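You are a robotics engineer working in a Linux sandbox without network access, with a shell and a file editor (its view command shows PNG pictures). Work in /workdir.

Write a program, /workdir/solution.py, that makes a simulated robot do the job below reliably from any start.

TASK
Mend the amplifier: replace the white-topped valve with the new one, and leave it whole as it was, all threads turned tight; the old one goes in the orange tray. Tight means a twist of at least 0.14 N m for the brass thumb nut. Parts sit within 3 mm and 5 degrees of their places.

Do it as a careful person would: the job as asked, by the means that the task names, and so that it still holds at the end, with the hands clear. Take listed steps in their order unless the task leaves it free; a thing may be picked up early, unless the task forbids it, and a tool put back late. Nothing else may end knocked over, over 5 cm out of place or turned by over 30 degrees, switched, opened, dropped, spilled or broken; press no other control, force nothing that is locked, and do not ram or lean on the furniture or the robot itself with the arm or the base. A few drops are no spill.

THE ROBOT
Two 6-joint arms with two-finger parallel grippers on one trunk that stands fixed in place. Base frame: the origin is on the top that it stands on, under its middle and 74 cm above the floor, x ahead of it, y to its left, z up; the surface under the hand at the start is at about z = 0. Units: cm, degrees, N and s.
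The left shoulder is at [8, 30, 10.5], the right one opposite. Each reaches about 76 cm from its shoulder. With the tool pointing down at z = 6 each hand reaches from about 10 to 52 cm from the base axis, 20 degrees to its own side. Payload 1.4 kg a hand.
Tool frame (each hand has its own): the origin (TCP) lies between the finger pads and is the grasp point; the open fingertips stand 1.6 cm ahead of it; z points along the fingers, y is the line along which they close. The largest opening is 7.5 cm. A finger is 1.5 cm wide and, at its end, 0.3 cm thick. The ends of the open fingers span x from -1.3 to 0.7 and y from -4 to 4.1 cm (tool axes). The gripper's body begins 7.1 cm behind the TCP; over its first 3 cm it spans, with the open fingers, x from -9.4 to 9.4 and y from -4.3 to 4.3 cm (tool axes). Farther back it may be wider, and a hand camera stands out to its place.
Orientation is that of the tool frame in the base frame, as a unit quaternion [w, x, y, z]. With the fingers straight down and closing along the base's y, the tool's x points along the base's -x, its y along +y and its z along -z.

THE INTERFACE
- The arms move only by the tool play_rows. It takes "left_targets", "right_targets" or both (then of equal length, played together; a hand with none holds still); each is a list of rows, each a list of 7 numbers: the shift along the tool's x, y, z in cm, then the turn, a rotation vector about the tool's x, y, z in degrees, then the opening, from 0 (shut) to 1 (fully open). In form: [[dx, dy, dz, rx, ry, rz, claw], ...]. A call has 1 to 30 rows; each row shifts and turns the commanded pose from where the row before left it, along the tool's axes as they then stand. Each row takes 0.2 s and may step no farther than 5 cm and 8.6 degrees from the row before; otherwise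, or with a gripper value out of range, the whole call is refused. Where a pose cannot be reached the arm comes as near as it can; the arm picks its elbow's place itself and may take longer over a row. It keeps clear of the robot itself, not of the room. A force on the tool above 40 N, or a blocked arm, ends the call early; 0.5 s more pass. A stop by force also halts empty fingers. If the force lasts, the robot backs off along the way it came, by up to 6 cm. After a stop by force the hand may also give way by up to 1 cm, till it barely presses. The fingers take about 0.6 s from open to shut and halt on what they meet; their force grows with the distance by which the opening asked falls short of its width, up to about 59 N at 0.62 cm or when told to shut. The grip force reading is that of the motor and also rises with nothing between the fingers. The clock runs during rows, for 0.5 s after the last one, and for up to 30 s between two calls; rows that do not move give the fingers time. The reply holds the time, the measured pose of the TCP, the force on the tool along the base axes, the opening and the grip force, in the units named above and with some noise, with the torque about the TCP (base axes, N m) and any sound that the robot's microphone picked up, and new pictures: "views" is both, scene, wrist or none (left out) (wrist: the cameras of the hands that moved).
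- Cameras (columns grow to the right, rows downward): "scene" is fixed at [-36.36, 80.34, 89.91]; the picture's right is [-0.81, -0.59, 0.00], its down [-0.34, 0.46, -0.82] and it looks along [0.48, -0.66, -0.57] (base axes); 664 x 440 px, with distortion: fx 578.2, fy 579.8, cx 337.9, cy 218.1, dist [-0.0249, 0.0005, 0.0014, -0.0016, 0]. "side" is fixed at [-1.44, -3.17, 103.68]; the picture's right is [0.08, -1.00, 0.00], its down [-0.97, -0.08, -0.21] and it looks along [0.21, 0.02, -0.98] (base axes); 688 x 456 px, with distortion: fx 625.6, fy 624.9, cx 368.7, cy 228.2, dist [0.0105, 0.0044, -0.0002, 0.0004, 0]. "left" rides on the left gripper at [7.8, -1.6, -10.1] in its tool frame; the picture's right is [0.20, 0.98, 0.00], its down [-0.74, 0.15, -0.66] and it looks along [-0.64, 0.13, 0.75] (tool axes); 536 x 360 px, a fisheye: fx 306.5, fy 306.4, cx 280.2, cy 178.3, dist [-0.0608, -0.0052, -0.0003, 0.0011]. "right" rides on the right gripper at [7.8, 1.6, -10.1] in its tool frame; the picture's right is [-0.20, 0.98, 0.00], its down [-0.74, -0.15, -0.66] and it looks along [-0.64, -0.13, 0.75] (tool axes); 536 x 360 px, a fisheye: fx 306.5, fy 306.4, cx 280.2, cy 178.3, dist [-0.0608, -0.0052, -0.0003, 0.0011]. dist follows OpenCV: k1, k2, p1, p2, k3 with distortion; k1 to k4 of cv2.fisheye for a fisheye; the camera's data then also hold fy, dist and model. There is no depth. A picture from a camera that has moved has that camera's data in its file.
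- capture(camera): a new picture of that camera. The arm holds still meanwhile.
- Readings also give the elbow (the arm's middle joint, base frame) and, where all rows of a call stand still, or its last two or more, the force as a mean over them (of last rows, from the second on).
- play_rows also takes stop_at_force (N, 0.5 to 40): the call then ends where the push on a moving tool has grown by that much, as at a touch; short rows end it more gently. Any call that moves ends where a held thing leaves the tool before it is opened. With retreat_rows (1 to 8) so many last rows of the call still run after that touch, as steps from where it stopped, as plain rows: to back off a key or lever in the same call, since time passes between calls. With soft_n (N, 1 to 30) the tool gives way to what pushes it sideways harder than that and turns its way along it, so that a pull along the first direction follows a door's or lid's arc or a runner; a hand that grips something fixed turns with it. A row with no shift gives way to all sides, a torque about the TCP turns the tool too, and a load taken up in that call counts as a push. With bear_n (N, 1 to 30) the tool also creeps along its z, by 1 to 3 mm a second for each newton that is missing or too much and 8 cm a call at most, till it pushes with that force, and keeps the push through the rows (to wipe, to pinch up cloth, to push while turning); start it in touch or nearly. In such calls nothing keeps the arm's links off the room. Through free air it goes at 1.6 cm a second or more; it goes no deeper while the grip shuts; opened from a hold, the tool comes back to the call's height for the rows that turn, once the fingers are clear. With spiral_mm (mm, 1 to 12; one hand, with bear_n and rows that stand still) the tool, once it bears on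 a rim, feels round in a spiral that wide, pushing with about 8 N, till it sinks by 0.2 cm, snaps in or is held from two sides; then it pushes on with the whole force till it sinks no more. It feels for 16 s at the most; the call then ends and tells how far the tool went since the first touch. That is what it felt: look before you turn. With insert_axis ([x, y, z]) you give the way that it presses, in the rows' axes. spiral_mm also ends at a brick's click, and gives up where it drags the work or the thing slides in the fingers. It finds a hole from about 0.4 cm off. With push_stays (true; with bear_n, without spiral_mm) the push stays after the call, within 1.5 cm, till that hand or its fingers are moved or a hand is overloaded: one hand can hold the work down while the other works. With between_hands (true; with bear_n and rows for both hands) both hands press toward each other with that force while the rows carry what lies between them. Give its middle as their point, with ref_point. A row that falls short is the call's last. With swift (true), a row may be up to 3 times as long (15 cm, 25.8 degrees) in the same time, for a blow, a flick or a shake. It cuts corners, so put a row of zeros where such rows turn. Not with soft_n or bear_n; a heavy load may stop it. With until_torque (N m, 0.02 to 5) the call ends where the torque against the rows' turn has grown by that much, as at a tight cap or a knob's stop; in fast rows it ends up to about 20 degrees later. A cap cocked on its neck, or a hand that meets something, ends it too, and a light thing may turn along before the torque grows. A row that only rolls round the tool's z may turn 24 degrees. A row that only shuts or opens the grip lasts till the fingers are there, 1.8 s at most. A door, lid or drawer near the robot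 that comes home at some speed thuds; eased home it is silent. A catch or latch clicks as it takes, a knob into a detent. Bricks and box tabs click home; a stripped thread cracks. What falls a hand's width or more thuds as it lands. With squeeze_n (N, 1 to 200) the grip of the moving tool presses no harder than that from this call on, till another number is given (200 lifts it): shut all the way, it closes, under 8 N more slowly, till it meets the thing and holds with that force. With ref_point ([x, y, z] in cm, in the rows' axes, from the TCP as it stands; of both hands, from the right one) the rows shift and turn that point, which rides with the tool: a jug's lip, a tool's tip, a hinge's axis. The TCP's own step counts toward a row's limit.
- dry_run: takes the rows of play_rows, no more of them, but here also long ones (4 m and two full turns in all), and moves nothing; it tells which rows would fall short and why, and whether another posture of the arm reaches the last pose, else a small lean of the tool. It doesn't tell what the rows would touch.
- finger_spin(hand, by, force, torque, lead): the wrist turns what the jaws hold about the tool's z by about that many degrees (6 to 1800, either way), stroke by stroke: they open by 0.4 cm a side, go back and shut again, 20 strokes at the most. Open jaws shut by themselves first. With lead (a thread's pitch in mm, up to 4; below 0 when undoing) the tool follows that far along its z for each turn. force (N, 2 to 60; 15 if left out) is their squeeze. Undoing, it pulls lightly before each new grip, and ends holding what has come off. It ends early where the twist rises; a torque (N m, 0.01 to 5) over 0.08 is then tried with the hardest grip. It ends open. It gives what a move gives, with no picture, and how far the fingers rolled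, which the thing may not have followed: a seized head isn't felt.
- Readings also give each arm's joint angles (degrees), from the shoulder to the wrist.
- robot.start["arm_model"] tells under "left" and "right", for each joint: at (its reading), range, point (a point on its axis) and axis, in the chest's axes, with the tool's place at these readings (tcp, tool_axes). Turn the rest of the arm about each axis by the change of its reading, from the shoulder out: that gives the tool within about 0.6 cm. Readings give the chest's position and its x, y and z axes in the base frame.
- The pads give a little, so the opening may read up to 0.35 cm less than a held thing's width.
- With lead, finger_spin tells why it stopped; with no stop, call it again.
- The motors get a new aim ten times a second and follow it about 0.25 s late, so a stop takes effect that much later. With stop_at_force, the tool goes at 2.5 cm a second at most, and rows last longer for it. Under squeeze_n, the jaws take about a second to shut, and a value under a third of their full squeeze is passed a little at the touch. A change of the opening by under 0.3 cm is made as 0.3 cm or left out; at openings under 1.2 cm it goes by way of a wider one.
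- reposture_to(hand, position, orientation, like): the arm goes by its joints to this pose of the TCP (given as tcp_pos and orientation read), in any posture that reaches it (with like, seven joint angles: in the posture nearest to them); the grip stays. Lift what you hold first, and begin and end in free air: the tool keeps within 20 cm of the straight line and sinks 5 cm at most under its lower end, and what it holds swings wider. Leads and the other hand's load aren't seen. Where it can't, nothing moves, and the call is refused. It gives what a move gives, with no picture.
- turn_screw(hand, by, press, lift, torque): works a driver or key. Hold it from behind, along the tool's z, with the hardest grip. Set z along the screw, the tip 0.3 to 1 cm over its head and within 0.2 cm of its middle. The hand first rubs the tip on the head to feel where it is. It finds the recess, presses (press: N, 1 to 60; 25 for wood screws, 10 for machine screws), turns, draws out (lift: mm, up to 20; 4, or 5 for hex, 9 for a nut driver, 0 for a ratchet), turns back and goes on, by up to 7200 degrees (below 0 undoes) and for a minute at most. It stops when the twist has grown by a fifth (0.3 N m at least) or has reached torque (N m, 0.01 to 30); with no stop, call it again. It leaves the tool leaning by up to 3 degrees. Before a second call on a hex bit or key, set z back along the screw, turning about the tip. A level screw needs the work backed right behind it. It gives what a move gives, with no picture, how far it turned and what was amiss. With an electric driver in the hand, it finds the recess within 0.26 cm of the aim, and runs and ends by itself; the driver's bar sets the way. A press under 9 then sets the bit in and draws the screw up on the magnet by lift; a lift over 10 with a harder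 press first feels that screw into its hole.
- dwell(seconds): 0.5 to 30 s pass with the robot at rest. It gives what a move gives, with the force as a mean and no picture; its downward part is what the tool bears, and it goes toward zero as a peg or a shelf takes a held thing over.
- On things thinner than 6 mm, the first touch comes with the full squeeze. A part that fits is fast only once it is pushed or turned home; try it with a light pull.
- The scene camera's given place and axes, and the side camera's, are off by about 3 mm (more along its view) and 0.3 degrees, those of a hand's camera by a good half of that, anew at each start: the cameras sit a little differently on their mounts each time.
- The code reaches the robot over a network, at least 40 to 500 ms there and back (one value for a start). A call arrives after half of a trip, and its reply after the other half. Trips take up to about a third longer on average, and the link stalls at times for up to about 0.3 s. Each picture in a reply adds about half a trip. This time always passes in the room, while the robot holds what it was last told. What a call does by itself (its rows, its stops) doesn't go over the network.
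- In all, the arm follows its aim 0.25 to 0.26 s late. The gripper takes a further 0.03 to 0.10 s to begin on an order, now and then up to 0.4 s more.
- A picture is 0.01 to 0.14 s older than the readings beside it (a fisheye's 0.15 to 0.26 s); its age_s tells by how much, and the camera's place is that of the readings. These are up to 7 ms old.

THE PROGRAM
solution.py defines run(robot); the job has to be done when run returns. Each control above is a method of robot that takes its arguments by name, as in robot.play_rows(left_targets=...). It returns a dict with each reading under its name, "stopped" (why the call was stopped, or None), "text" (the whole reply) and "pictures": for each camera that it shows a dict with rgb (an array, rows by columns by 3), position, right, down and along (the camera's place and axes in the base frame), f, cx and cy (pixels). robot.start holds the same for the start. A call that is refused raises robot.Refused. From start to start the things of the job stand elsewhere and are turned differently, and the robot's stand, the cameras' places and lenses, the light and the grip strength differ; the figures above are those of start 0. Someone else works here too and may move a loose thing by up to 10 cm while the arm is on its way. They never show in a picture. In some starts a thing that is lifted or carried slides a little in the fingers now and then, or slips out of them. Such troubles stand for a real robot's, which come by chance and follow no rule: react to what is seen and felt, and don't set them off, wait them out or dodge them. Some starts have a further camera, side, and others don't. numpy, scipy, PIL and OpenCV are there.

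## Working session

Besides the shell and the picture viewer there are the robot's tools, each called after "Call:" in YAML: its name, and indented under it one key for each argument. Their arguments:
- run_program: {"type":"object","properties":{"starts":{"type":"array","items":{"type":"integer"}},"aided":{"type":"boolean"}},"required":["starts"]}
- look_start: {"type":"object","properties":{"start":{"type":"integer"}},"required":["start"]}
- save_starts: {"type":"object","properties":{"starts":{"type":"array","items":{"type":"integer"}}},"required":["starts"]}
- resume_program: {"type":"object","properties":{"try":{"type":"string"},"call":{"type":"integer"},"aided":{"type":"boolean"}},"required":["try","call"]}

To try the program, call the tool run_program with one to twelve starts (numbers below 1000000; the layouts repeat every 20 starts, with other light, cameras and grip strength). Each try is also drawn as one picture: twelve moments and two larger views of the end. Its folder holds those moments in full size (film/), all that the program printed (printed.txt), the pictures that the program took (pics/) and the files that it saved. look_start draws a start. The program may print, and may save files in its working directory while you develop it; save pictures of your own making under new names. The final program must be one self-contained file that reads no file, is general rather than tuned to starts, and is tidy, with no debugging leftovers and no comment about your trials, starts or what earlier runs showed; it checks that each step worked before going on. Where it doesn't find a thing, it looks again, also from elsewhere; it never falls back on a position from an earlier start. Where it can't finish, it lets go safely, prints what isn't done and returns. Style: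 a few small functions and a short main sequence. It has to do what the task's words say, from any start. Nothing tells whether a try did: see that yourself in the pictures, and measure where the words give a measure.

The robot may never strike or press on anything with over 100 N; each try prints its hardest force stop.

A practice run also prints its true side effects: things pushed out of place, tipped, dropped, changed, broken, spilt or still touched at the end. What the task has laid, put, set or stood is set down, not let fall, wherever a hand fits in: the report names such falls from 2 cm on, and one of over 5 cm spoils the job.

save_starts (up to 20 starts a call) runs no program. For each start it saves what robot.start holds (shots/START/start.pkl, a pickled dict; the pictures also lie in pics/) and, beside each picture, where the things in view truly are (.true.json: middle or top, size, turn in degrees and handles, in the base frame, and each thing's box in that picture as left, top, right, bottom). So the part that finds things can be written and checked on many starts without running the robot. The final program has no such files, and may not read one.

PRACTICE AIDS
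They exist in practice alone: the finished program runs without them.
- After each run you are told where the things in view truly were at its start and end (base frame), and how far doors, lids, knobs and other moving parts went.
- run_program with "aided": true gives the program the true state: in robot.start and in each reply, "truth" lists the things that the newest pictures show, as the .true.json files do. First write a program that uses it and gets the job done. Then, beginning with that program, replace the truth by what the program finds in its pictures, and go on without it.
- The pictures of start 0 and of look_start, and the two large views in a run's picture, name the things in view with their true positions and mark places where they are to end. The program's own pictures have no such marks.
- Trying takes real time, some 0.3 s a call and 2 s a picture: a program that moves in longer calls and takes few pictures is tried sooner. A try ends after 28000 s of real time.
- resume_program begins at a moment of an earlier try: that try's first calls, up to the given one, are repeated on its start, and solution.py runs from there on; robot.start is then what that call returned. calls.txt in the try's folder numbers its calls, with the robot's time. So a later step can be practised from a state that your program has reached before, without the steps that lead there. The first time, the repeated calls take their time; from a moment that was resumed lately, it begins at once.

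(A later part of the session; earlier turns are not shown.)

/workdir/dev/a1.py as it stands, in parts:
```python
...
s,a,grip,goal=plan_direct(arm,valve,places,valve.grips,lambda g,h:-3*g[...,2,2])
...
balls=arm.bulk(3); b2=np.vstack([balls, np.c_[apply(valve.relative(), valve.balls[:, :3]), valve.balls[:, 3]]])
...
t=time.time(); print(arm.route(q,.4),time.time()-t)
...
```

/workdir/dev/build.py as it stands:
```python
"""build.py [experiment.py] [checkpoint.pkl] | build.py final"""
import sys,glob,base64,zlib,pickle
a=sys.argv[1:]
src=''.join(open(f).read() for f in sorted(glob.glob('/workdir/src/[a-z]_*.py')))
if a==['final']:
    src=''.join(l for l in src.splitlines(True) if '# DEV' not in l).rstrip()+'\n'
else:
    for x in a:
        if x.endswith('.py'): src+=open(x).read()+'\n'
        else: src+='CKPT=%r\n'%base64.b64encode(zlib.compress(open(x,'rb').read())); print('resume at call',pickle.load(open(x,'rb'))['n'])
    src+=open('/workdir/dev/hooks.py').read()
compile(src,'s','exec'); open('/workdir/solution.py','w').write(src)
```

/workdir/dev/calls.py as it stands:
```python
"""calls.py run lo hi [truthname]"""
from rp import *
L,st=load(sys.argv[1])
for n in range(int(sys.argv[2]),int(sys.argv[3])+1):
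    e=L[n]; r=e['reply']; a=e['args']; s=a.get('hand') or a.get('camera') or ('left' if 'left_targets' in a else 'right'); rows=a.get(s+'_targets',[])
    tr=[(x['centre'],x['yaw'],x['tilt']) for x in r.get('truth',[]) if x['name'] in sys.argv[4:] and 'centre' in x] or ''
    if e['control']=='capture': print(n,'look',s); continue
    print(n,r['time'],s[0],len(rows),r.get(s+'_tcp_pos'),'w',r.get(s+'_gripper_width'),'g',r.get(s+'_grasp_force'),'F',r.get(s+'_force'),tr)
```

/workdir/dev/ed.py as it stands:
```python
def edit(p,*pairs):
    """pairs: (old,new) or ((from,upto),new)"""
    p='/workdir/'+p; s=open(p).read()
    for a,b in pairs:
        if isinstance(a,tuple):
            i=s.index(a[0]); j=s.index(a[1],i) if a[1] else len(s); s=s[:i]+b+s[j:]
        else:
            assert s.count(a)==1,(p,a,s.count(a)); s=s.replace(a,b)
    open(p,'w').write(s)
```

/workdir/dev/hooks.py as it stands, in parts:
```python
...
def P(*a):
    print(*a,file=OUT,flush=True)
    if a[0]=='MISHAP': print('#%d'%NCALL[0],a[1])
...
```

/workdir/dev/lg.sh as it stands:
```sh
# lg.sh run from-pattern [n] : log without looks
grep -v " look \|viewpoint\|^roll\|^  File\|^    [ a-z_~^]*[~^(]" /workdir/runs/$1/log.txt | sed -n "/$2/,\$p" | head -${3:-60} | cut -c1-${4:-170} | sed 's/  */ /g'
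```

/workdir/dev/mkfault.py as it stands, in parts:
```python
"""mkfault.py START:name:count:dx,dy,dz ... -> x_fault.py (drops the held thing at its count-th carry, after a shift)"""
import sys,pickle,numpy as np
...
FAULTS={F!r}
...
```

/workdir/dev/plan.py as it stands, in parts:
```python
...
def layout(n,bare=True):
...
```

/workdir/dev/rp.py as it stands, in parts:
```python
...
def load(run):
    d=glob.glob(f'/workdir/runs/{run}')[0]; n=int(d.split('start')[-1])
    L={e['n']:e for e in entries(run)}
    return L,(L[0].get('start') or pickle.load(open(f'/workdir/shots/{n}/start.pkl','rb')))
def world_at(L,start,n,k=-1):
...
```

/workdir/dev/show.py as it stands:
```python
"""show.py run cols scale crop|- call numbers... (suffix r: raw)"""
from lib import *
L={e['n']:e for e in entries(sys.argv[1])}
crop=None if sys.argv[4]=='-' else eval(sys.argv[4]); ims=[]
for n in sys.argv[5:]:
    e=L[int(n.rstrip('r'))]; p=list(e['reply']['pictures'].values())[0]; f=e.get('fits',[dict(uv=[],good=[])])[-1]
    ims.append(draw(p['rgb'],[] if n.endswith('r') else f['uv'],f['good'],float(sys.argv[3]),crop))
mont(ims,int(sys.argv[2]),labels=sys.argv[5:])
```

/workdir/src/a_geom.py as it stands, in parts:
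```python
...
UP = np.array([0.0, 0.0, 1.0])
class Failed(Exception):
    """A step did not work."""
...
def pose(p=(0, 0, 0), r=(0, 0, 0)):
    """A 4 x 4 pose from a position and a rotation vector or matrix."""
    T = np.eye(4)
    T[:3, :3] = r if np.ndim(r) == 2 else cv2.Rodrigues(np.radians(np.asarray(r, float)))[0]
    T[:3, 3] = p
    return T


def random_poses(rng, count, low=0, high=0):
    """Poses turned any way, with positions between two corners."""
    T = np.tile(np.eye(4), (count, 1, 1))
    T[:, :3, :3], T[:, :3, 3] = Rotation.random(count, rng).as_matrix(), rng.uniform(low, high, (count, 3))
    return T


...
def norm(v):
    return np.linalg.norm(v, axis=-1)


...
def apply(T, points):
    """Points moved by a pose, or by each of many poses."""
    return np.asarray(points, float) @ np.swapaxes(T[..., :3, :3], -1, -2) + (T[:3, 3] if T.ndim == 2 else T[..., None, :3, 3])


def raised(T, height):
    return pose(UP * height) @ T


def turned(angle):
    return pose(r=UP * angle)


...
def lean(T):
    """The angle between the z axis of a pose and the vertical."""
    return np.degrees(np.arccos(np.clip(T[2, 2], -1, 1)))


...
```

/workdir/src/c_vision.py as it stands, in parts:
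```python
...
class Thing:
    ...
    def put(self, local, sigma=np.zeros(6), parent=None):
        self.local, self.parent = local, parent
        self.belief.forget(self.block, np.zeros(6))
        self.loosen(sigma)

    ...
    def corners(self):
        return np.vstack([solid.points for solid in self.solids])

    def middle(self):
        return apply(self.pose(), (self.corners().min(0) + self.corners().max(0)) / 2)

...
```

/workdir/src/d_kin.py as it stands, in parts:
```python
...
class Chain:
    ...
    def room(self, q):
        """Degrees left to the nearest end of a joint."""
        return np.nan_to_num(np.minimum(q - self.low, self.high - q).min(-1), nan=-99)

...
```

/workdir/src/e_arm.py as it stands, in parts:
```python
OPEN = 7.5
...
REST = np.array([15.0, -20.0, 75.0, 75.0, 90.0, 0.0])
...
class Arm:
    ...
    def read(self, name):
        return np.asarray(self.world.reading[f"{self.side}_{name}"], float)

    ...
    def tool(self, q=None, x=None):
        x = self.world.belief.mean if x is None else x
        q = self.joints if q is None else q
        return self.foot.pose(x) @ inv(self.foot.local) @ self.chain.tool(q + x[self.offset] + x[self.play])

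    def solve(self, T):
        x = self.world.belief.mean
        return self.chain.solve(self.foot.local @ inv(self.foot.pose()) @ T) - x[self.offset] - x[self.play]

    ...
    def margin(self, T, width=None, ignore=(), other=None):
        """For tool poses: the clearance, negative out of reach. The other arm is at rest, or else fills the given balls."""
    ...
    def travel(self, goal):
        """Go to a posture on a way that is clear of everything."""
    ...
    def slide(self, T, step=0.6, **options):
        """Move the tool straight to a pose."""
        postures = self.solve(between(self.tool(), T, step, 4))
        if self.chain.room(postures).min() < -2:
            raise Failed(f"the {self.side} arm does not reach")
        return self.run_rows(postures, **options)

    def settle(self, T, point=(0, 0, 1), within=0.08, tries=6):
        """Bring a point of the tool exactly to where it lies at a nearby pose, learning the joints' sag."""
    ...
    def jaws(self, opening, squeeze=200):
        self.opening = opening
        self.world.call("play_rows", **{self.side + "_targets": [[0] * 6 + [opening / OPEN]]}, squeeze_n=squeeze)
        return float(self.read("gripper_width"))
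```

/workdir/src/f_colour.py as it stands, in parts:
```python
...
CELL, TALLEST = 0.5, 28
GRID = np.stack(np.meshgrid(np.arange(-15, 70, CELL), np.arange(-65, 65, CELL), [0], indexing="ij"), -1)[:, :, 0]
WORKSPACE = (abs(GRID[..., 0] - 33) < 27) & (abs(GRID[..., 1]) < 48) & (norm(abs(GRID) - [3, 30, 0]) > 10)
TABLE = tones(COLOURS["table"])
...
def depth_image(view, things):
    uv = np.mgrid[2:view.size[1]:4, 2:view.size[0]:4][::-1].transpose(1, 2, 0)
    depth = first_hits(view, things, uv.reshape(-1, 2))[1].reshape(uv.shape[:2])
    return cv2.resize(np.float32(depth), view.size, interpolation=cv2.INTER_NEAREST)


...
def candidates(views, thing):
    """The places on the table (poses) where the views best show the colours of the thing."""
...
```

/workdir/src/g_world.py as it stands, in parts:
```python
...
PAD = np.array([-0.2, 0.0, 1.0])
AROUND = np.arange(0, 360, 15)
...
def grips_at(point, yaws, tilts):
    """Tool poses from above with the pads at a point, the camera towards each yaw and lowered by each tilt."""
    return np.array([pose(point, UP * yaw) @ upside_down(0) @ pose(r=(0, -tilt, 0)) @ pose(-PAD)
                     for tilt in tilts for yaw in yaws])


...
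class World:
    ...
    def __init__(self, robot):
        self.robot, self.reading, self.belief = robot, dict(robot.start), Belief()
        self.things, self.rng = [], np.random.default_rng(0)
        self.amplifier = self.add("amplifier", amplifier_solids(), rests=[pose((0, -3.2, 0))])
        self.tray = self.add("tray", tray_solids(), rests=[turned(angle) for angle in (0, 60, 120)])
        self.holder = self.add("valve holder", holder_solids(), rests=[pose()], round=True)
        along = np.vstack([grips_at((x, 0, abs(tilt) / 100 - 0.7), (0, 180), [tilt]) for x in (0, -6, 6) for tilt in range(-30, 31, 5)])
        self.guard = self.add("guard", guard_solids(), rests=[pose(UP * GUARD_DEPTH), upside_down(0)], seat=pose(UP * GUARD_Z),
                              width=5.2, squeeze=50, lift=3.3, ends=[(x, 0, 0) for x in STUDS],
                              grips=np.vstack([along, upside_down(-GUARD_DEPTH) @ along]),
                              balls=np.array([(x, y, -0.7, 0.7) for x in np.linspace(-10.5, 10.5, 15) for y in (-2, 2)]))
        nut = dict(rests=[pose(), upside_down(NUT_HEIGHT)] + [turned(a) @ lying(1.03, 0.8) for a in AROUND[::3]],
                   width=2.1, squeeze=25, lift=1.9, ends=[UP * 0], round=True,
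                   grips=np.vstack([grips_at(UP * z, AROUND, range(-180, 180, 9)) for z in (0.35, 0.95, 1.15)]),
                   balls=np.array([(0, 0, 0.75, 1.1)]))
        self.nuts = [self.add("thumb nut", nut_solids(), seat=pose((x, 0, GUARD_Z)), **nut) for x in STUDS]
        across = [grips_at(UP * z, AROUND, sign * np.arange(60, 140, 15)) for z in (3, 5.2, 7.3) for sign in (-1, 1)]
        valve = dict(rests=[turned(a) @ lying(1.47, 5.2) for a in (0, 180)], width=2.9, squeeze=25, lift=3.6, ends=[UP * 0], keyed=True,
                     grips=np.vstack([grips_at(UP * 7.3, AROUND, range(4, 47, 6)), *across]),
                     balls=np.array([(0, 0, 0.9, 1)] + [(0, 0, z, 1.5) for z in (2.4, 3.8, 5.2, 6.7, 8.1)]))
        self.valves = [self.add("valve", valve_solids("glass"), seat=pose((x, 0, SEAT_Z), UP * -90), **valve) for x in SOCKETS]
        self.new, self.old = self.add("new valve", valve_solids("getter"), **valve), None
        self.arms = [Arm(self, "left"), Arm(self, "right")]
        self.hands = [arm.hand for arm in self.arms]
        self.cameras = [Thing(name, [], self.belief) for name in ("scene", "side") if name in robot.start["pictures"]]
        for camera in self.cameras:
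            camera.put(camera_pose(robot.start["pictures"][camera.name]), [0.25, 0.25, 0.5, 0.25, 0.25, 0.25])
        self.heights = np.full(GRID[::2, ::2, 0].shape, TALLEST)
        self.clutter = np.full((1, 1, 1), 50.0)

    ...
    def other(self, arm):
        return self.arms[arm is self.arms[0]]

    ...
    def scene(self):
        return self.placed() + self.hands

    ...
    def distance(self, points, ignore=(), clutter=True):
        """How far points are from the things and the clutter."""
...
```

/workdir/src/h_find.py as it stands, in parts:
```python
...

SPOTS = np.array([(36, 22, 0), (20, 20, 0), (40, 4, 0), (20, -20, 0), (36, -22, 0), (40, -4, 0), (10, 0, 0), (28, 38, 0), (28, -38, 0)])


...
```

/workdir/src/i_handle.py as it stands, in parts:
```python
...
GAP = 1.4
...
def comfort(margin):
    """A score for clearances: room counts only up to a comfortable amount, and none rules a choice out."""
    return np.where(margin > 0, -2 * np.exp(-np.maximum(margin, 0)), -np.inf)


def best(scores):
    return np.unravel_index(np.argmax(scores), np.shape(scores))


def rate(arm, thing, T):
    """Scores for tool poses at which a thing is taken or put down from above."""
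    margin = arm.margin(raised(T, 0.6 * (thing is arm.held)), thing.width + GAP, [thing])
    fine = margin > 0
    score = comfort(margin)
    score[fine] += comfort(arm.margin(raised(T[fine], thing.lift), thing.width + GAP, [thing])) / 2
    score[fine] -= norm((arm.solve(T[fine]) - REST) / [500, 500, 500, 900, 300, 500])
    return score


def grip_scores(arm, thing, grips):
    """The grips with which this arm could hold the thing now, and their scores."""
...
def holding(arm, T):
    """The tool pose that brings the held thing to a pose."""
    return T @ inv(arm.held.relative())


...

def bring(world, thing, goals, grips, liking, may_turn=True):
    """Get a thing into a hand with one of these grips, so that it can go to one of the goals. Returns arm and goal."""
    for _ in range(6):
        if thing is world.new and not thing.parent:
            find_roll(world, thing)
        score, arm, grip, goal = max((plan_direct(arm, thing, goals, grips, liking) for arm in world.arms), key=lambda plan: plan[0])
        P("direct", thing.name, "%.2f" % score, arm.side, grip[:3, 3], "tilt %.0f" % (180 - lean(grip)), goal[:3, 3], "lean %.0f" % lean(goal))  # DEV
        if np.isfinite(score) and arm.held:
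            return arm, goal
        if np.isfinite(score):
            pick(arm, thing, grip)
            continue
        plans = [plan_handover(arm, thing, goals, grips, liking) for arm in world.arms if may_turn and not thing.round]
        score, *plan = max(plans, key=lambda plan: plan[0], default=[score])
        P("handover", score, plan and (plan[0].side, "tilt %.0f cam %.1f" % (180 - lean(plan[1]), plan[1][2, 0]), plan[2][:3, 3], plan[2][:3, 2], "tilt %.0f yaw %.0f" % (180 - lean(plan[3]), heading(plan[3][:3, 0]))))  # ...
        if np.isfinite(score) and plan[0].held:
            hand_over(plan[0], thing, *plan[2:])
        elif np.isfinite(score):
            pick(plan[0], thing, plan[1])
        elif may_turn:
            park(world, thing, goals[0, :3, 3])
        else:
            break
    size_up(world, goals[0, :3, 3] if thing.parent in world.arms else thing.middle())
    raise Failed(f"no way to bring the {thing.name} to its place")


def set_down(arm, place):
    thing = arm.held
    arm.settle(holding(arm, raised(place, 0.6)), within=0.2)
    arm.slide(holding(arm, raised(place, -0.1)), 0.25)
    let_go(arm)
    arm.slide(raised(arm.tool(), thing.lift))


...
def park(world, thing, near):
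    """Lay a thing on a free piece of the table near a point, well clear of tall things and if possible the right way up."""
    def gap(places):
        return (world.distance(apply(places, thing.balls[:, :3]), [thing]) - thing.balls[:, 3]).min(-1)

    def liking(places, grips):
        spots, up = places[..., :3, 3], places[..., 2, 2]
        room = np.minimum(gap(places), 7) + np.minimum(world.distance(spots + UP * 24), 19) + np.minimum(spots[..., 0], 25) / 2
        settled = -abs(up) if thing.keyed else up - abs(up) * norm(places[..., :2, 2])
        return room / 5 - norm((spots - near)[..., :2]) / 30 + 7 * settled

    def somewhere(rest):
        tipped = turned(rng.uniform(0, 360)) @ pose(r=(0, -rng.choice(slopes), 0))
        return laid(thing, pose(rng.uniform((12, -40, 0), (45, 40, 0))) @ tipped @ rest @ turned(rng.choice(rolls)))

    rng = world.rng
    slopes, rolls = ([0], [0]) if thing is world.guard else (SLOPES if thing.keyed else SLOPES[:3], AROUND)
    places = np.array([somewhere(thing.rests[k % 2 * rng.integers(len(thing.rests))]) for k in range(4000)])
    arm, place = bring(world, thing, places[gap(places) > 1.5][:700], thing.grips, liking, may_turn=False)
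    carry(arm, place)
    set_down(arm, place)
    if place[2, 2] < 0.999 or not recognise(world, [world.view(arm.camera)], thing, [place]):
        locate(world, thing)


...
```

```bash
cd /workdir/dev
bash lg.sh 023_start42 'plug_in 0' 60 170 | grep -v "candidates\|misfit\|recognise amp" | head -36; echo; bash lg.sh 023_start44 'plug_in 0' 200 250 | grep -B6 -A2 "MISHAP the right"; python3 calls.py 023_start44 724 731 | cut -c1-140; grep -B5 "MISHAP the thumb" ../runs/023_start44/log.txt | sed 's/valve [0-9./]*//g'| cut -c1-170
```

```text
===== plug_in 0 t 1018.2 call 633
direct new valve -inf left [ 0.26 -0.26 8.25] tilt 10 [14.01 -6. 4. ] lean 0
handover -inf []
direct new valve -inf left [0.27 0. 8.28] tilt 4 [21.99 23.31 1.22] lean 80
handover -inf []
MISHAP no way to bring the new valve to its place [('plug_in', 1723), ('bring', 1448), ('park', 1493), ('bring', 1452)]
===== plug_in 1 t 1100.5 call 665
recognise new valve [ 0.63 0.48 0.45 0.57 0.44 0.61 0.48 0.41 0.42 -0.59 0.46 0.41 0.39 0.49] [ 34.39 -24.34 1.47] lean 90
recognise new valve [0.69 0.38 0.6 0.59 0.59 0.58 0.59 0.58 0.38 0.37 0.4 0.37 0.39 0.37] [ 34.34 -24.35 1.47] lean 90
recognise new valve [0.7 0.35 0.63 0.63 0.63 0.63 0.63 0.62 0.3 0.31 0.33 0.37 0.34 0.36] [ 34.43 -24.36 1.47] lean 90
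direct new valve -inf left [ 0.26 -0.26 8.25] tilt 10 [14.03 -5.99 4. ] lean 0
handover -inf []
direct new valve -inf left [0.27 0. 8.28] tilt 4 [13.66 38.03 0.93] lean 70
handover -inf []
MISHAP no way to bring the new valve to its place [('plug_in', 1723), ('bring', 1448), ('park', 1493), ('bring', 1452)]
===== plug_in 2 t 1233.7 call 722
recognise new valve [ 0.61 0.47 0.5 0.55 0.56 0.58 0.35 0.47 0.43 0.39 0.35 0.44 0.43 -0.56] [ 34.11 -24.39 1.47] lean 90
recognise new valve [0.65 0.42 0.62 0.6 0.6 0.6 0.63 0.6 0.42 0.35 0.41 0.36 0.38 0.39] [ 34.17 -24.37 1.47] lean 90
recognise new valve [0.68 0.36 0.63 0.64 0.63 0.64 0.64 0.64 0.34 0.39 0.37 0.31 0.36 0.39] [ 34.22 -24.41 1.47] lean 90
direct new valve -inf left [ 0.26 -0.26 8.25] tilt 10 [14.04 -6.02 4. ] lean 0
handover -5.722759943336251 ('right', 'tilt 120 cam -0.9', array([29.64, 10.15, 13.53]), array([-0.39, 0.45, 0.8 ]), 'tilt 16 yaw -15')
direct new valve -inf left [-0.03 0.54 2.41] tilt 121 [14.04 -6.02 4. ] lean 0
handover -3.7171914423385215 ('right', 'tilt 121 cam -0.9', array([36.41, -4.83, 15. ]), array([-0.07, 0.99, 0.12]), 'tilt 10 yaw -45')
direct new valve -1.71 left [ 0.36 -0.34 8.18] tilt 10 [14.04 -6.02 4. ] lean 0
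 lowered new valve 0 1.01
 #822 play_rows 1396.3 ['heard: snap']
===== put_guard_on 0 t 1402.4 call 829
direct guard -2.13 left [-0.45 -0. 0.36] tilt 15 [14.06 -6.05 14.8 ] lean 0
direct guard -0.39 left [-0.28 0. 0.35] tilt 15 [14.06 -6.05 14.8 ] lean 0
 lowered guard 0 0.43
===== put_nut_on 0 t 1451.5 call 871
direct thumb nut -2.37 left [ 0.18 -0.31 1.91] tilt 9 [12.84 3.59 15.4 ] lean 0
direct thumb nut -0.99 left [ 0.16 -0.26 1.88] tilt 9 [12.84 3.59 15.4 ] lean 0
 lowered thumb nut 0 0.02

direct new valve -inf left [ 0.26 -0.26 8.25] tilt 10 [14.67 -6.29 4. ] lean 0
handover -4.085205432297446 ('left', 'tilt 105 cam 1.0', array([36.76, 2.07, 31.91]), array([-0.26, -0.96, 0.14]), 'tilt 10 yaw 45')
direct new valve -inf left [0.24 1.01 3.01] tilt 105 [14.67 -6.29 4. ] lean 0
handover -3.271455289243639 ('left', 'tilt 105 cam 1.0', array([28.59, 12.75, 15.72]), array([-0.35, -0.82, 0.45]), 'tilt 16 yaw -30')
direct new valve -2.13 right [ 0.44 -0.28 8.13] tilt 16 [14.67 -6.29 4. ] lean 0
 #728 play_rows 1253.8 ["right hand out of reach, approached as far as the arm can: row 18 (row 18: the arm can't take that pose from this posture; short by 1.9 cm and 2.0 degrees)"]
MISHAP the right arm was stopped on its way [('plug_in', 1724), ('lower_onto', 1525), ('carry', 1844), ('carry', 1466), ('travel', 747)]
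===== plug_in 1 t 1253.8 call 728
candidates amplifier [(0.5, 17.5, -6.5, 280), (0.38, 9.5, -5.5, 320), (0.36, 9.5, -1.0, 340), (0.35, 44.5, 6.0, 290)]
724 1240.3 l 1 [27.45, 10.99, 17.95] w 4.32 g 0.0 F [0.8, -1.0, 1.6] 
725 1242.5 l 7 [27.04, 13.98, 20.71] w 4.32 g 0.1 F [-3.8, -3.3, -2.5] 
726 1246.9 l 18 [30.23, 23.54, 35.7] w 4.32 g 0.1 F [0.2, 0.5, -3.1] 
727 look right
728 1253.8 r 30 [17.39, -17.86, 47.33] w 2.81 g 21.7 F [0.2, 0.6, -9.2] 
729 1254.8 r 0 [17.39, -17.87, 47.32] w 2.81 g 21.8 F [-0.5, 0.4, -0.6] 
730 1256.7 r 5 [17.51, -18.03, 49.83] w 2.81 g 21.8 F [-0.7, 0.3, -5.9] 
731 1261.0 r 17 [30.26, -23.72, 35.3] w 2.81 g 21.5 F [-1.3, 2.3, 0.9] 
direct thumb nut -2.40 right [ 0.41 -0.11  1.88] tilt 13 [ 15.8  -15.91  15.4 ] lean 0
  #999 look ri ampli 0.60/48 guard 0.00/0 nut 0.00/0    nut 0.00/50
  #999 look ri ampli 0.58/48 guard 0.00/0 nut 0.00/0   
  #999 look ri ampli 0.60/48 guard 0.00/0 nut 0.00/0    nut 0.00/50
  #999 look ri ampli 0.58/48 guard 0.00/0 nut 0.00/0   
MISHAP the thumb nut is not where it was [('put_nut_on', 1745), ('bring', 1438), ('pick', 1405), ('reach', 1368), ('confirm', 1041)]
```

```bash
cd /workdir/dev; cat rp.py; sed -n '/plug_in 0/,/MISHAP/p' ../runs/023_start42/log.txt | grep " look " | cut -c1-80
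```

```text
"""helpers to replay logged looks offline"""
from lib import *
import os
def run(robot): pass
_cwd=os.getcwd(); os.makedirs('/tmp/rp',exist_ok=True); os.chdir('/tmp/rp')
exec(open('/workdir/dev/hooks.py').read()); os.chdir(_cwd)
def load(run):
    d=glob.glob(f'/workdir/runs/{run}')[0]; n=int(d.split('start')[-1])
    L={e['n']:e for e in entries(run)}
    return L,(L[0].get('start') or pickle.load(open(f'/workdir/shots/{n}/start.pkl','rb')))
def world_at(L,start,n,k=-1):
    class R: pass
    m=n
    while 'fits' not in L[m]: m-=1
    R.start=start; w=World(R); e=L[n]; _restore(w,L[m]['fits'][k]['state']); w.chart([])
    for i in range(m+1,n+1):
        w.reading.update(L[i]['reply'])
        for a in w.arms: a.update()
    if not e['reply'].get('pictures'): return w,None,None
    name,p=list(e['reply']['pictures'].items())[0]
    cam=[c for c in w.cameras+[a.camera for a in w.arms] if c.name==name][0]
    return w,cam.parent,w.view(cam,p)
restore=_restore
def before(L,st,n):
    """the world just before the fits of look n, with a robot that replays that look"""
    m=n-1
    while 'fits' not in L[m]: m-=1
    class R: start=st
    w=World(R); _restore(w,L[m]['fits'][-1]['state']); w.chart([])
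    for i in range(m+1,n):
        w.reading.update(L[i]['reply'])
        for a in w.arms: a.update()
    R.capture=lambda camera: L[n]['reply']; R.Refused=KeyError
    def note(w,view,things,sh,ln):
        w.lastview=view; print('   ',' '.join('%s %.2f/%d'%(t.name.split()[-1][:5],*x) for t,*x in zip(things,sh,ln) if x[1]))
    World.note=note; World.trace=lambda *a:None
    return w,[a for a in w.arms if a.side==L[n]['args']['camera']][0]
  #638 look ri valve 0.79/42
  #641 look ri valve 0.80/59
  #644 look ri valve 0.77/52
  #646 look ri valve 0.78/50
  #648 look ri valve 0.94/52
  #650 look ri valve 0.72/54
```

```bash
cd /workdir/dev; cat > a7.py <<'E'
from rp import *
L,st=load('023_start42')
for n in (644,700,760):
    w,_,_=world_at(L,st,n); t=w.new; a=w.arms[1]; T=t.pose()@t.grips
    print(n,t.middle(),w.holder.middle())
    q=a.solve(T); room=a.chain.room(q); ok=room>1.5; print(' reachable',ok.sum())
    def show(name):
        m=a.margin(T,t.width+GAP,[t]); m2=a.margin(raised(T,t.lift),t.width+GAP,[t]); print(' ',name,(m>0).sum(),((m>0)&(m2>0)).sum(),np.sort(m)[-4:])
    show('all'); c=w.clutter; w.clutter=np.full((1,1,1),50.); show('no clutter')
    if n==644:
        h=w.heights[15+22:15+62,65-44:65+4]
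        print('\n'.join(''.join(' .123456789#'[min(11,(v+2)//3+(v>0))] for v in r[::-1]) for r in h[::-2]))
    l=w.holder.local; w.holder.local=None; show('no clutter/holder'); w.clutter=c; show('no holder')
E
python3 a7.py; python3 show.py 023_start42 2 1 - 641 648
```

```text
644 [ 36.29 -20.07   1.46] [ 31.79 -17.08   1.7 ]
 reachable 163
  all 0 0 [-0.06 -0.05 -0.02 -0.01]
  no clutter 0 0 [-0.06 -0.05 -0.02 -0.01]
#############################               11##
#############################               112#
#############################               1123
#############################               1123
#############################               1123
############################6               1123
###########################85               1123
#########################5443               1123
####################444333222               1123
#                                           1123
                                            1123
                                            1123
                                            1123
                                            1123
                                             123
                                             123
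                                             123
                                            1123
                                            1123
                                             123
  no clutter/holder 41 37 [2.82 3.28 3.28 3.28]
  no holder 17 16 [0.91 1.   2.25 2.32]
700 [ 36.26 -20.04   1.47] [ 31.82 -17.1    1.7 ]
 reachable 167
  all 0 0 [-0.09 -0.08 -0.06 -0.06]
  no clutter 0 0 [-0.09 -0.08 -0.06 -0.06]
  no clutter/holder 42 38 [2.34 2.8  2.8  2.8 ]
  no holder 20 20 [1.41 1.82 1.84 1.84]
760 [ 36.36 -20.17   1.47] [ 31.81 -17.1    1.7 ]
 reachable 167
  all 6 6 [0.05 0.05 0.09 0.11]
  no clutter 6 6 [0.05 0.05 0.09 0.11]
  no clutter/holder 42 38 [2.37 2.83 2.83 2.83]
  no holder 20 20 [1.34 1.75 1.87 1.87]
```

View /workdir/v/z.png

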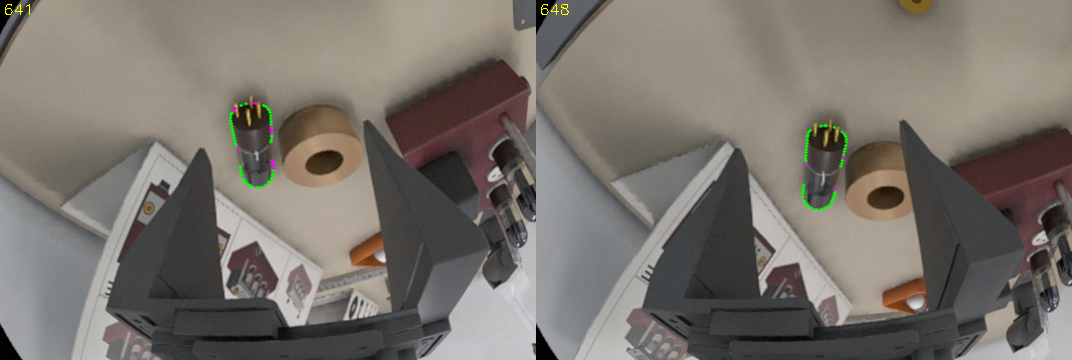

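```bash
cd /workdir/dev; cat plan.py | head -40; grep -n "def valve_solids" -A14 ../src/b_shapes.py; grep -n "def hand_balls" -A14 ../src/*.py | cut -d- -f3- ; grep -n "def random_poses" -A6 ../src/a_geom.py; grep -n "def turned" -A3 ../src/a_geom.py;  grep -n "^def pose" -A8 ../src/a_geom.py
```

```text
"""plan-only worlds from the truth: from plan import *; w=layout(n)"""
import sys
_a=sys.argv; sys.argv=['x','plan']
_n=__name__; __name__='x'; exec(open('/workdir/dev/fake.py').read()); __name__=_n; sys.argv=_a
def layout(n,bare=True):
    global TRUTH
    r=Fake(n); TRUTH=r.start['truth']; w=World(r)
    for t in (w.amplifier,w.tray,w.holder,w.new): t.put(candidates(0,t)[0]@t.rests[0])
    w.new.put(w.new.relative()@turned(100))
    for v in w.valves: v.put(v.seat,parent=w.amplifier)
    if not bare:
        w.guard.put(pose(UP*GUARD_Z),parent=w.amplifier)
        for nut in w.nuts: nut.put(pose((nut.stud,0,GUARD_Z)),parent=w.amplifier)
    w.old=w.valves[1]; w.chart([0])
    for a in w.arms: r.q[a.side]=REST.copy(); r.cmd[a.side]=a.command=a.chain.tool(REST)
    w.call('dwell',seconds=1)
    return w
106:def valve_solids(top):
107-    dome = [(1.42, 6.62)] + [(1.42 * np.cos(a), 8.1 + 1.52 * np.sin(a)) for a in np.radians([0, 20, 40, 60, 82])]
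108-    solids = [Solid(rod(1.485, PIN_LENGTH, 3.8), "brown"), Solid(rod(1.38, 3.8, 6.62, sides=12), "glass", seen=False),
109-              Solid(lathe(dome, sides=16), top, seen=top != "glass"),
110-              Solid(box((1.48, 1.52), (-0.125, 0.125), (1.8, 3.2)), "ivory", hard=False)]
111-    pin = [(0.08, 0), (0.16, 0.2), (0.16, PIN_LENGTH)]
112-    return solids + [Solid(lathe(pin, x, y, 8), "brass", seen=False, hard=False) for x, y in PINS]
113-
114-
115-def holder_solids():
116-    return [Solid(rod(3.4, 0, HOLDER_Z, sides=28), "wood"), Solid(rod(1.58, HOLDER_Z, HOLDER_Z + 0.01), "bore", hard=False)]
117-
118-
119-def tray_solids():
120-    rim = np.vstack([lathe([(0.9, 0), (1.05, 2.8)], x, y, 16) for x in (-3.2, 3.2) for y in (-5.2, 5.2)])
../src/b_shapes.py:137:def hand_balls(width, camera_y):
    """Balls (x, y, z, radius) that fill a hand, in the tool frame."""
    finger = [(0.4, 1.45, 0.2), (-0.7, 1.45, 0.2), (0.4, 0.3, 0.35), (-1.1, 0.3, 0.35), (0.3, -1.2, 0.5), (-1.9, -1.2, 0.5),
              (0, -2.7, 0.8), (-2.9, -2.7, 0.8), (-0.3, -4.3, 1.2), (-4.5, -4.5, 1.1), (-0.4, -6, 1.45), (-3, -6, 1.45),
              (-6.3, -5.8, 1.3), (-8.5, -6.3, 1.3)]
    balls = [(x, s * (width / 2 + r), z, r) for x, z, r in finger for s in (-1, 1)]
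    balls += [(x, y, -8.4, 1.7) for x in (-8, -4.4, -0.7) for y in (-3, 0, 3)]
    balls += [(-4.4, 0, z, 3.3) for z in (-11.5, -15, -18.5)] + [(-8.3, 0, -10.3, 1.5)]
    return np.array(balls + [(x, camera_y * x / 8, -12.3, 1.1) for x in (1.5, 3.5, 5.5)] + [(8.7, camera_y, -11.5, 2.3)])


34:def random_poses(rng, count, low=0, high=0):
35-    """Poses turned any way, with positions between two corners."""
36-    T = np.tile(np.eye(4), (count, 1, 1))
37-    T[:, :3, :3], T[:, :3, 3] = Rotation.random(count, rng).as_matrix(), rng.uniform(low, high, (count, 3))
38-    return T
39-
40-
66:def turned(angle):
67-    return pose(r=UP * angle)
68-
69-
26:def pose(p=(0, 0, 0), r=(0, 0, 0)):
27-    """A 4 x 4 pose from a position and a rotation vector or matrix."""
28-    T = np.eye(4)
29-    T[:3, :3] = r if np.ndim(r) == 2 else cv2.Rodrigues(np.radians(np.asarray(r, float)))[0]
30-    T[:3, 3] = p
31-    return T
32-
33-
34-def random_poses(rng, count, low=0, high=0):
```

```bash
cd /workdir/dev; cat > a7.py <<'E'
from plan import *
for n in range(20):
    w=layout(n); t=w.new; out=[]
    for z in (2.2,3,5.2,7.3,7.8):
        g=np.vstack([grips_at(UP * z, AROUND, sign * np.arange(60, 140, 15)) for sign in (-1, 1)]); T=t.pose()@g
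        out.append(max(np.minimum(a.margin(T,t.width+GAP,[t]),a.margin(raised(T,t.lift),t.width+GAP,[t])).max() for a in w.arms))
    print(n,np.round(out,2),'gap %.1f'%(w.distance(apply(t.pose(),t.balls[:,:3]),[t])-t.balls[:,3]).min())
E
python3 a7.py
```

```text
0 [2.47 2.47 2.47 2.17 2.17] gap 3.6
1 [1.68 1.68 1.68 1.12 1.12] gap 3.4
2 [ 0.87  0.37 -0.01 -0.19 -0.  ] gap 0.5
3 [1.72 1.9  2.41 2.47 2.47] gap 4.7
4 [1.42 1.77 1.13 0.64 0.89] gap 2.6
5 [2.47 2.47 2.47 2.47 2.47] gap 5.3
6 [1.91 1.91 2.26 2.09 2.01] gap 4.3
7 [2.47 2.47 2.47 2.47 2.47] gap 6.1
8 [2.46 2.47 2.46 2.47 2.47] gap 5.0
9 [ 0.91  0.44 -0.16 -0.2  -0.17] gap -0.1
10 [1.83 1.83 1.08 0.17 0.17] gap 3.5
11 [1.91 1.85 2.01 2.27 2.44] gap 5.2
12 [-0.52 -0.52  1.    1.51  1.51] gap -0.2
13 [1.91 1.91 2.2  1.66 1.53] gap 4.9
14 [ 1.21  1.21  0.11 -0.21 -0.15] gap 0.7
15 [1.43 1.43 1.23 1.23 1.23] gap 2.7
16 [2.47 2.47 1.47 1.75 1.53] gap 2.9
17 [2.4  2.47 2.47 2.47 2.47] gap 1.9
18 [2.47 2.47 2.47 1.91 1.91] gap 3.2
19 [2.47 2.12 1.7  1.61 2.11] gap 3.5
```

```bash
cd /workdir/dev; python3 - <<'E'
from ed import edit
edit('src/g_world.py',("for z in (3, 5.2, 7.3)","for z in (2.2, 3, 5.2, 7.3)"))
edit('src/f_colour.py',("abs(GRID[..., 0] - 33) < 27","abs(GRID[..., 0] - 37) < 31"),("np.arange(-15, 70, CELL)","np.arange(-15, 76, CELL)"))
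edit('src/h_find.py',("(28, 38, 0), (28, -38, 0)])","\n                  (28, 38, 0), (28, -38, 0), (54, 30, 0), (54, -30, 0)])"))
edit('src/h_find.py',("(10, 0, 0), \n","(10, 0, 0),\n"))
edit('src/i_handle.py',
('''    def gap(places):
        return (world.distance(apply(places, thing.balls[:, :3]), [thing]) - thing.balls[:, 3]).min(-1)

''',''),
("np.minimum(gap(places), 7)","np.minimum(room_round(world, thing, places), 7)"),
("places[gap(places) > 1.5]","places[room_round(world, thing, places) > 1.5]"),
('''def rate(arm, thing, T):''','''def room_round(world, thing, places):
    """The gap between a thing at these poses and everything else."""
    return (world.distance(apply(places, thing.balls[:, :3]), [thing]) - thing.balls[:, 3]).min(-1)


def rate(arm, thing, T):'''),
('''def bring(world,''','''def nudge(world, thing):
    """Push a thing that lies too close to others to be gripped into the open, with the shut fingers."""
    def gain(yaw):
        place = pose(turned(yaw)[:3, 0] * 2) @ thing.pose()
        return min(room_round(world, thing, place), 4) - norm(place[:3, 3] - (28, 0, 0)) / 10

    tips = np.repeat(random_poses(world.rng, 30000, (-6, 0, 0), (-0.7, 0, 0))[:, None], 4, 1)
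    tips[:, 2:, 0, 3], tips[:, ::3, 2, 3] = 1.5, 3
    shoulder = [*thing.middle()[:2], apply(thing.pose(), thing.corners())[:, 2].max() - 0.5]
    paths = pose(shoulder, UP * max(AROUND, key=gain)) @ tips[tips[:, 0, 2, 2] < -0.7] @ pose(UP * -1.5)
    scores = [comfort(arm.margin(paths, 0, [thing]).min(1)) + 5 * np.minimum(arm.margin(paths[:, 1], 0), 0.4) for arm in world.arms]
    side, k = best(scores)
    P("nudge", thing.name, side, scores[side][k], paths[k, 1:3, :3, 3].ravel(), "tilt %.0f" % (180 - lean(paths[k, 0])))  # DEV
    if np.isfinite(scores[side][k]):
        arm = world.arms[side]
        world.other(arm).travel(REST)
        arm.jaws(0, 25)
        arm.travel(arm.solve(paths[k, 0]))
        for T in paths[k]:
            arm.settle(T, within=0.3, tries=2)


def bring(world,'''),
('''    raise Failed(f"no way to bring''','''    if not thing.parent and not any(np.isfinite(grip_scores(arm, thing, thing.grips)[1]).any() for arm in world.arms):
        nudge(world, thing)
    raise Failed(f"no way to bring'''))
E
python3 build.py; cat > a7.py <<'E'
from plan import *
import plan
plan.P=print
for n,loc in ((14,pose((13,3,0),UP*90)),(13,pose((-13,3,0),UP*90)),(5,pose((0,11.7,0))),(13,pose((0,-5.3,0))),(9,None),(12,None)):
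    w=layout(n); t=w.new
    if loc is not None: t.put(w.amplifier.pose()@loc@t.rests[0])
    print(n,t.middle(),'%.2f'%room_round(w,t,t.pose()),[np.isfinite(grip_scores(a,t,t.grips)[1]).sum() for a in w.arms])
    nudge(w,t)
E
python3 a7.py; cat > a8.py <<'E'
from rp import *
import lib,re
L,st=load('023_start34'); lib.P=print
ns=[n for n in range(383,451) if L[n]['control']=='capture' and 'fits' in L[n]]
vs=[]
for n in ns:
    w,a,v=world_at(L,st,n)
    if w.amplifier.local is None: continue
    v.depth=depth_image(v,w.scene()); vs.append(v)
print(len(vs)); c=candidates(vs,w.new); t=w.new; t.put(pose((63.5,-28.5,0),UP*90)@t.rests[0]); print([np.isfinite(grip_scores(a,t,t.grips)[1]).sum() for a in w.arms])
E
sed -i 's/w.heights=s\[.heights.\].astype(int)/w.heights[:len(s["heights"])]=s["heights"]/' hooks.py; python3 a8.py
```

```text
14 [21.07 -7.7   1.46] 0.05 [np.int64(0), np.int64(0)]
nudge new valve 1 -3.4217040896202557 [ 21.02  -7.54   3.62  21.02 -10.15   3.62] tilt 39
13 [28.43  9.05  1.46] 0.05 [np.int64(0), np.int64(0)]
nudge new valve 0 -3.2830382358005505 [28.17  8.55  3.75 27.5  11.05  3.75] tilt 31
5 [34.41 -4.72  1.46] 0.03 [np.int64(0), np.int64(0)]
nudge new valve 0 -3.715784901281436 [33.89 -4.03  3.77 36.2  -4.03  3.77] tilt 30
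13 [23.08 -4.83  1.46] 0.04 [np.int64(0), np.int64(0)]
nudge new valve 1 -3.293183142862355 [23.58 -5.09  3.75 21.08 -5.76  3.75] tilt 31
9 [ 26.64 -11.74   1.47] -0.05 [np.int64(6), np.int64(7)]
nudge new valve 0 -1.6075119849136097 [ 25.53 -12.94   3.75  26.31 -10.04   3.75] tilt 30
12 [ 45.12 -11.17   1.47] -0.24 [np.int64(0), np.int64(4)]
nudge new valve 1 -1.497555779625606 [ 47.02  -8.8    3.76  43.37 -12.46   3.76] tilt 29
13
candidates new valve [(0.3, 62.0, -28.5, 80), (0.29, 45.5, 44.5, 120), (0.29, 46.0, 44.5, 320)]
[np.int64(0), np.int64(0)]
```

```bash
cd /workdir/dev; python3 - <<'E'
from ed import edit
edit('src/f_colour.py',("abs(GRID[..., 0] - 37) < 31","abs(GRID[..., 0] - 33) < 27"),("np.arange(-15, 76, CELL)","np.arange(-15, 70, CELL)"))
open('mkfault.py','w').write('''"""mkfault.py START:name:count:(dx,dy,dz|flip|wall|tight) ... -> x_fault.py"""
import sys,pickle,numpy as np
F=[]
for a in sys.argv[1:]:
    n,name,count,d=a.split(':'); s=pickle.load(open(f'/workdir/shots/{n}/start.pkl','rb'))
    F.append((list(map(float,s['pictures']['scene']['position']))+list(map(float,s['left_tcp_pos'])),name,int(count),d if d.isalpha() else eval(d)))
open('x_fault.py','w').write(f'FAULTS={F!r}\\n'+open('fault_body.py').read())
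''')
open('fault_body.py','w').write('''
_carry=carry; _count={}; _wake=wake; _nudge=nudge
def _mine(w):
    s=w.robot.start; key=np.r_[s['pictures']['scene']['position'],s['left_tcp_pos']]
    return [f[1:] for f in FAULTS if abs(key-f[0]).max()<.03]
def wake(w):
    w.new.all_grips=w.new.grips
    if any(f[2]=='tight' for f in _mine(w)):
        z=apply(w.new.grips,[PAD])[:,0,2]; w.new.grips=w.new.grips[z>4]; print('test: few grips')
    _wake(w)
def nudge(w,t):
    _nudge(w,t); w.new.grips=w.new.all_grips
def carry(arm,place):
    t=arm.held; w=arm.world
    _count[t.name]=_count.get(t.name,0)+1
    for name,count,d in _mine(w):
        if t.name.replace(' ','_')==name and _count[t.name]==count and d!='tight':
            print('test drop',name,'at call',NCALL[0]); P('TEST DROP',NCALL[0])
            if d=='flip' and t is w.guard:
                T=np.array([pose(w.rng.uniform((15,-35,0),(45,35,0)),UP*w.rng.uniform(0,360))@t.rests[1] for k in range(1500)]); T=T[room_round(w,t,T)>4][:300]
                a,T=bring(w,t,T,t.grips,lambda g,h:0); _carry(a,T); set_down(a,T); raise Failed('test: flipped')
            if d=='flip':
                T=random_poses(w.rng,60000,(15,-35,3),(45,35,10)); T=T[T[:,2,2]<.3]
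                pts=apply(T,t.balls[:,:3]); T=T[w.distance(pts*[1,1,0]+UP,[t]).min(1)>5]
                T=T[arm.margin(holding(arm,T),OPEN,[t])>1.5]; k=np.argmin(T[:,2,2]*12+T[:,2,3]); P('flip',len(T),T[k,:3,3],lean(T[k]))
                arm.travel(arm.solve(holding(arm,T[k])))
            else: arm.slide(pose(w.amplifier.pose()[:3,:3]@d)@arm.tool())
            arm.jaws(t.width+1.5); arm.jaws(0,25)
    return _carry(arm,place)
''')
E
python3 mkfault.py 35:guard:2:flip 37:thumb_nut:3:flip 38:guard:1:flip 21:thumb_nut:1:flip 9:new_valve:1:tight 34:new_valve:1:0,0,0 13:new_valve:1:0,0,0 5:valve:1:0,-3,0; python3 build.py x_fault.py; for s in 35 37 38 21; do timeout 130 python3 fake.py $s 1 2>&1 | cut -c1-130 | tail -4; done
```

```text
#258 test: flipped
The new valve is in, the guard is on, both nuts are tight and the old valve lies in the tray.
cpu 26 s, memory 415 MB
 sim 631 cpu 18 calls 402
test drop thumb_nut at call 263
The new valve is in, the guard is on, both nuts are tight and the old valve lies in the tray.
cpu 22 s, memory 281 MB
 sim 576 cpu 14 calls 367
#184 test: flipped
The new valve is in, the guard is on, both nuts are tight and the old valve lies in the tray.
cpu 31 s, memory 279 MB
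 sim 607 cpu 24 calls 390
test drop thumb_nut at call 93
The new valve is in, the guard is on, both nuts are tight and the old valve lies in the tray.
cpu 25 s, memory 320 MB
 sim 552 cpu 20 calls 364
```

```bash
cd /workdir; grep -c FAULTS solution.py
```

```text
2
```

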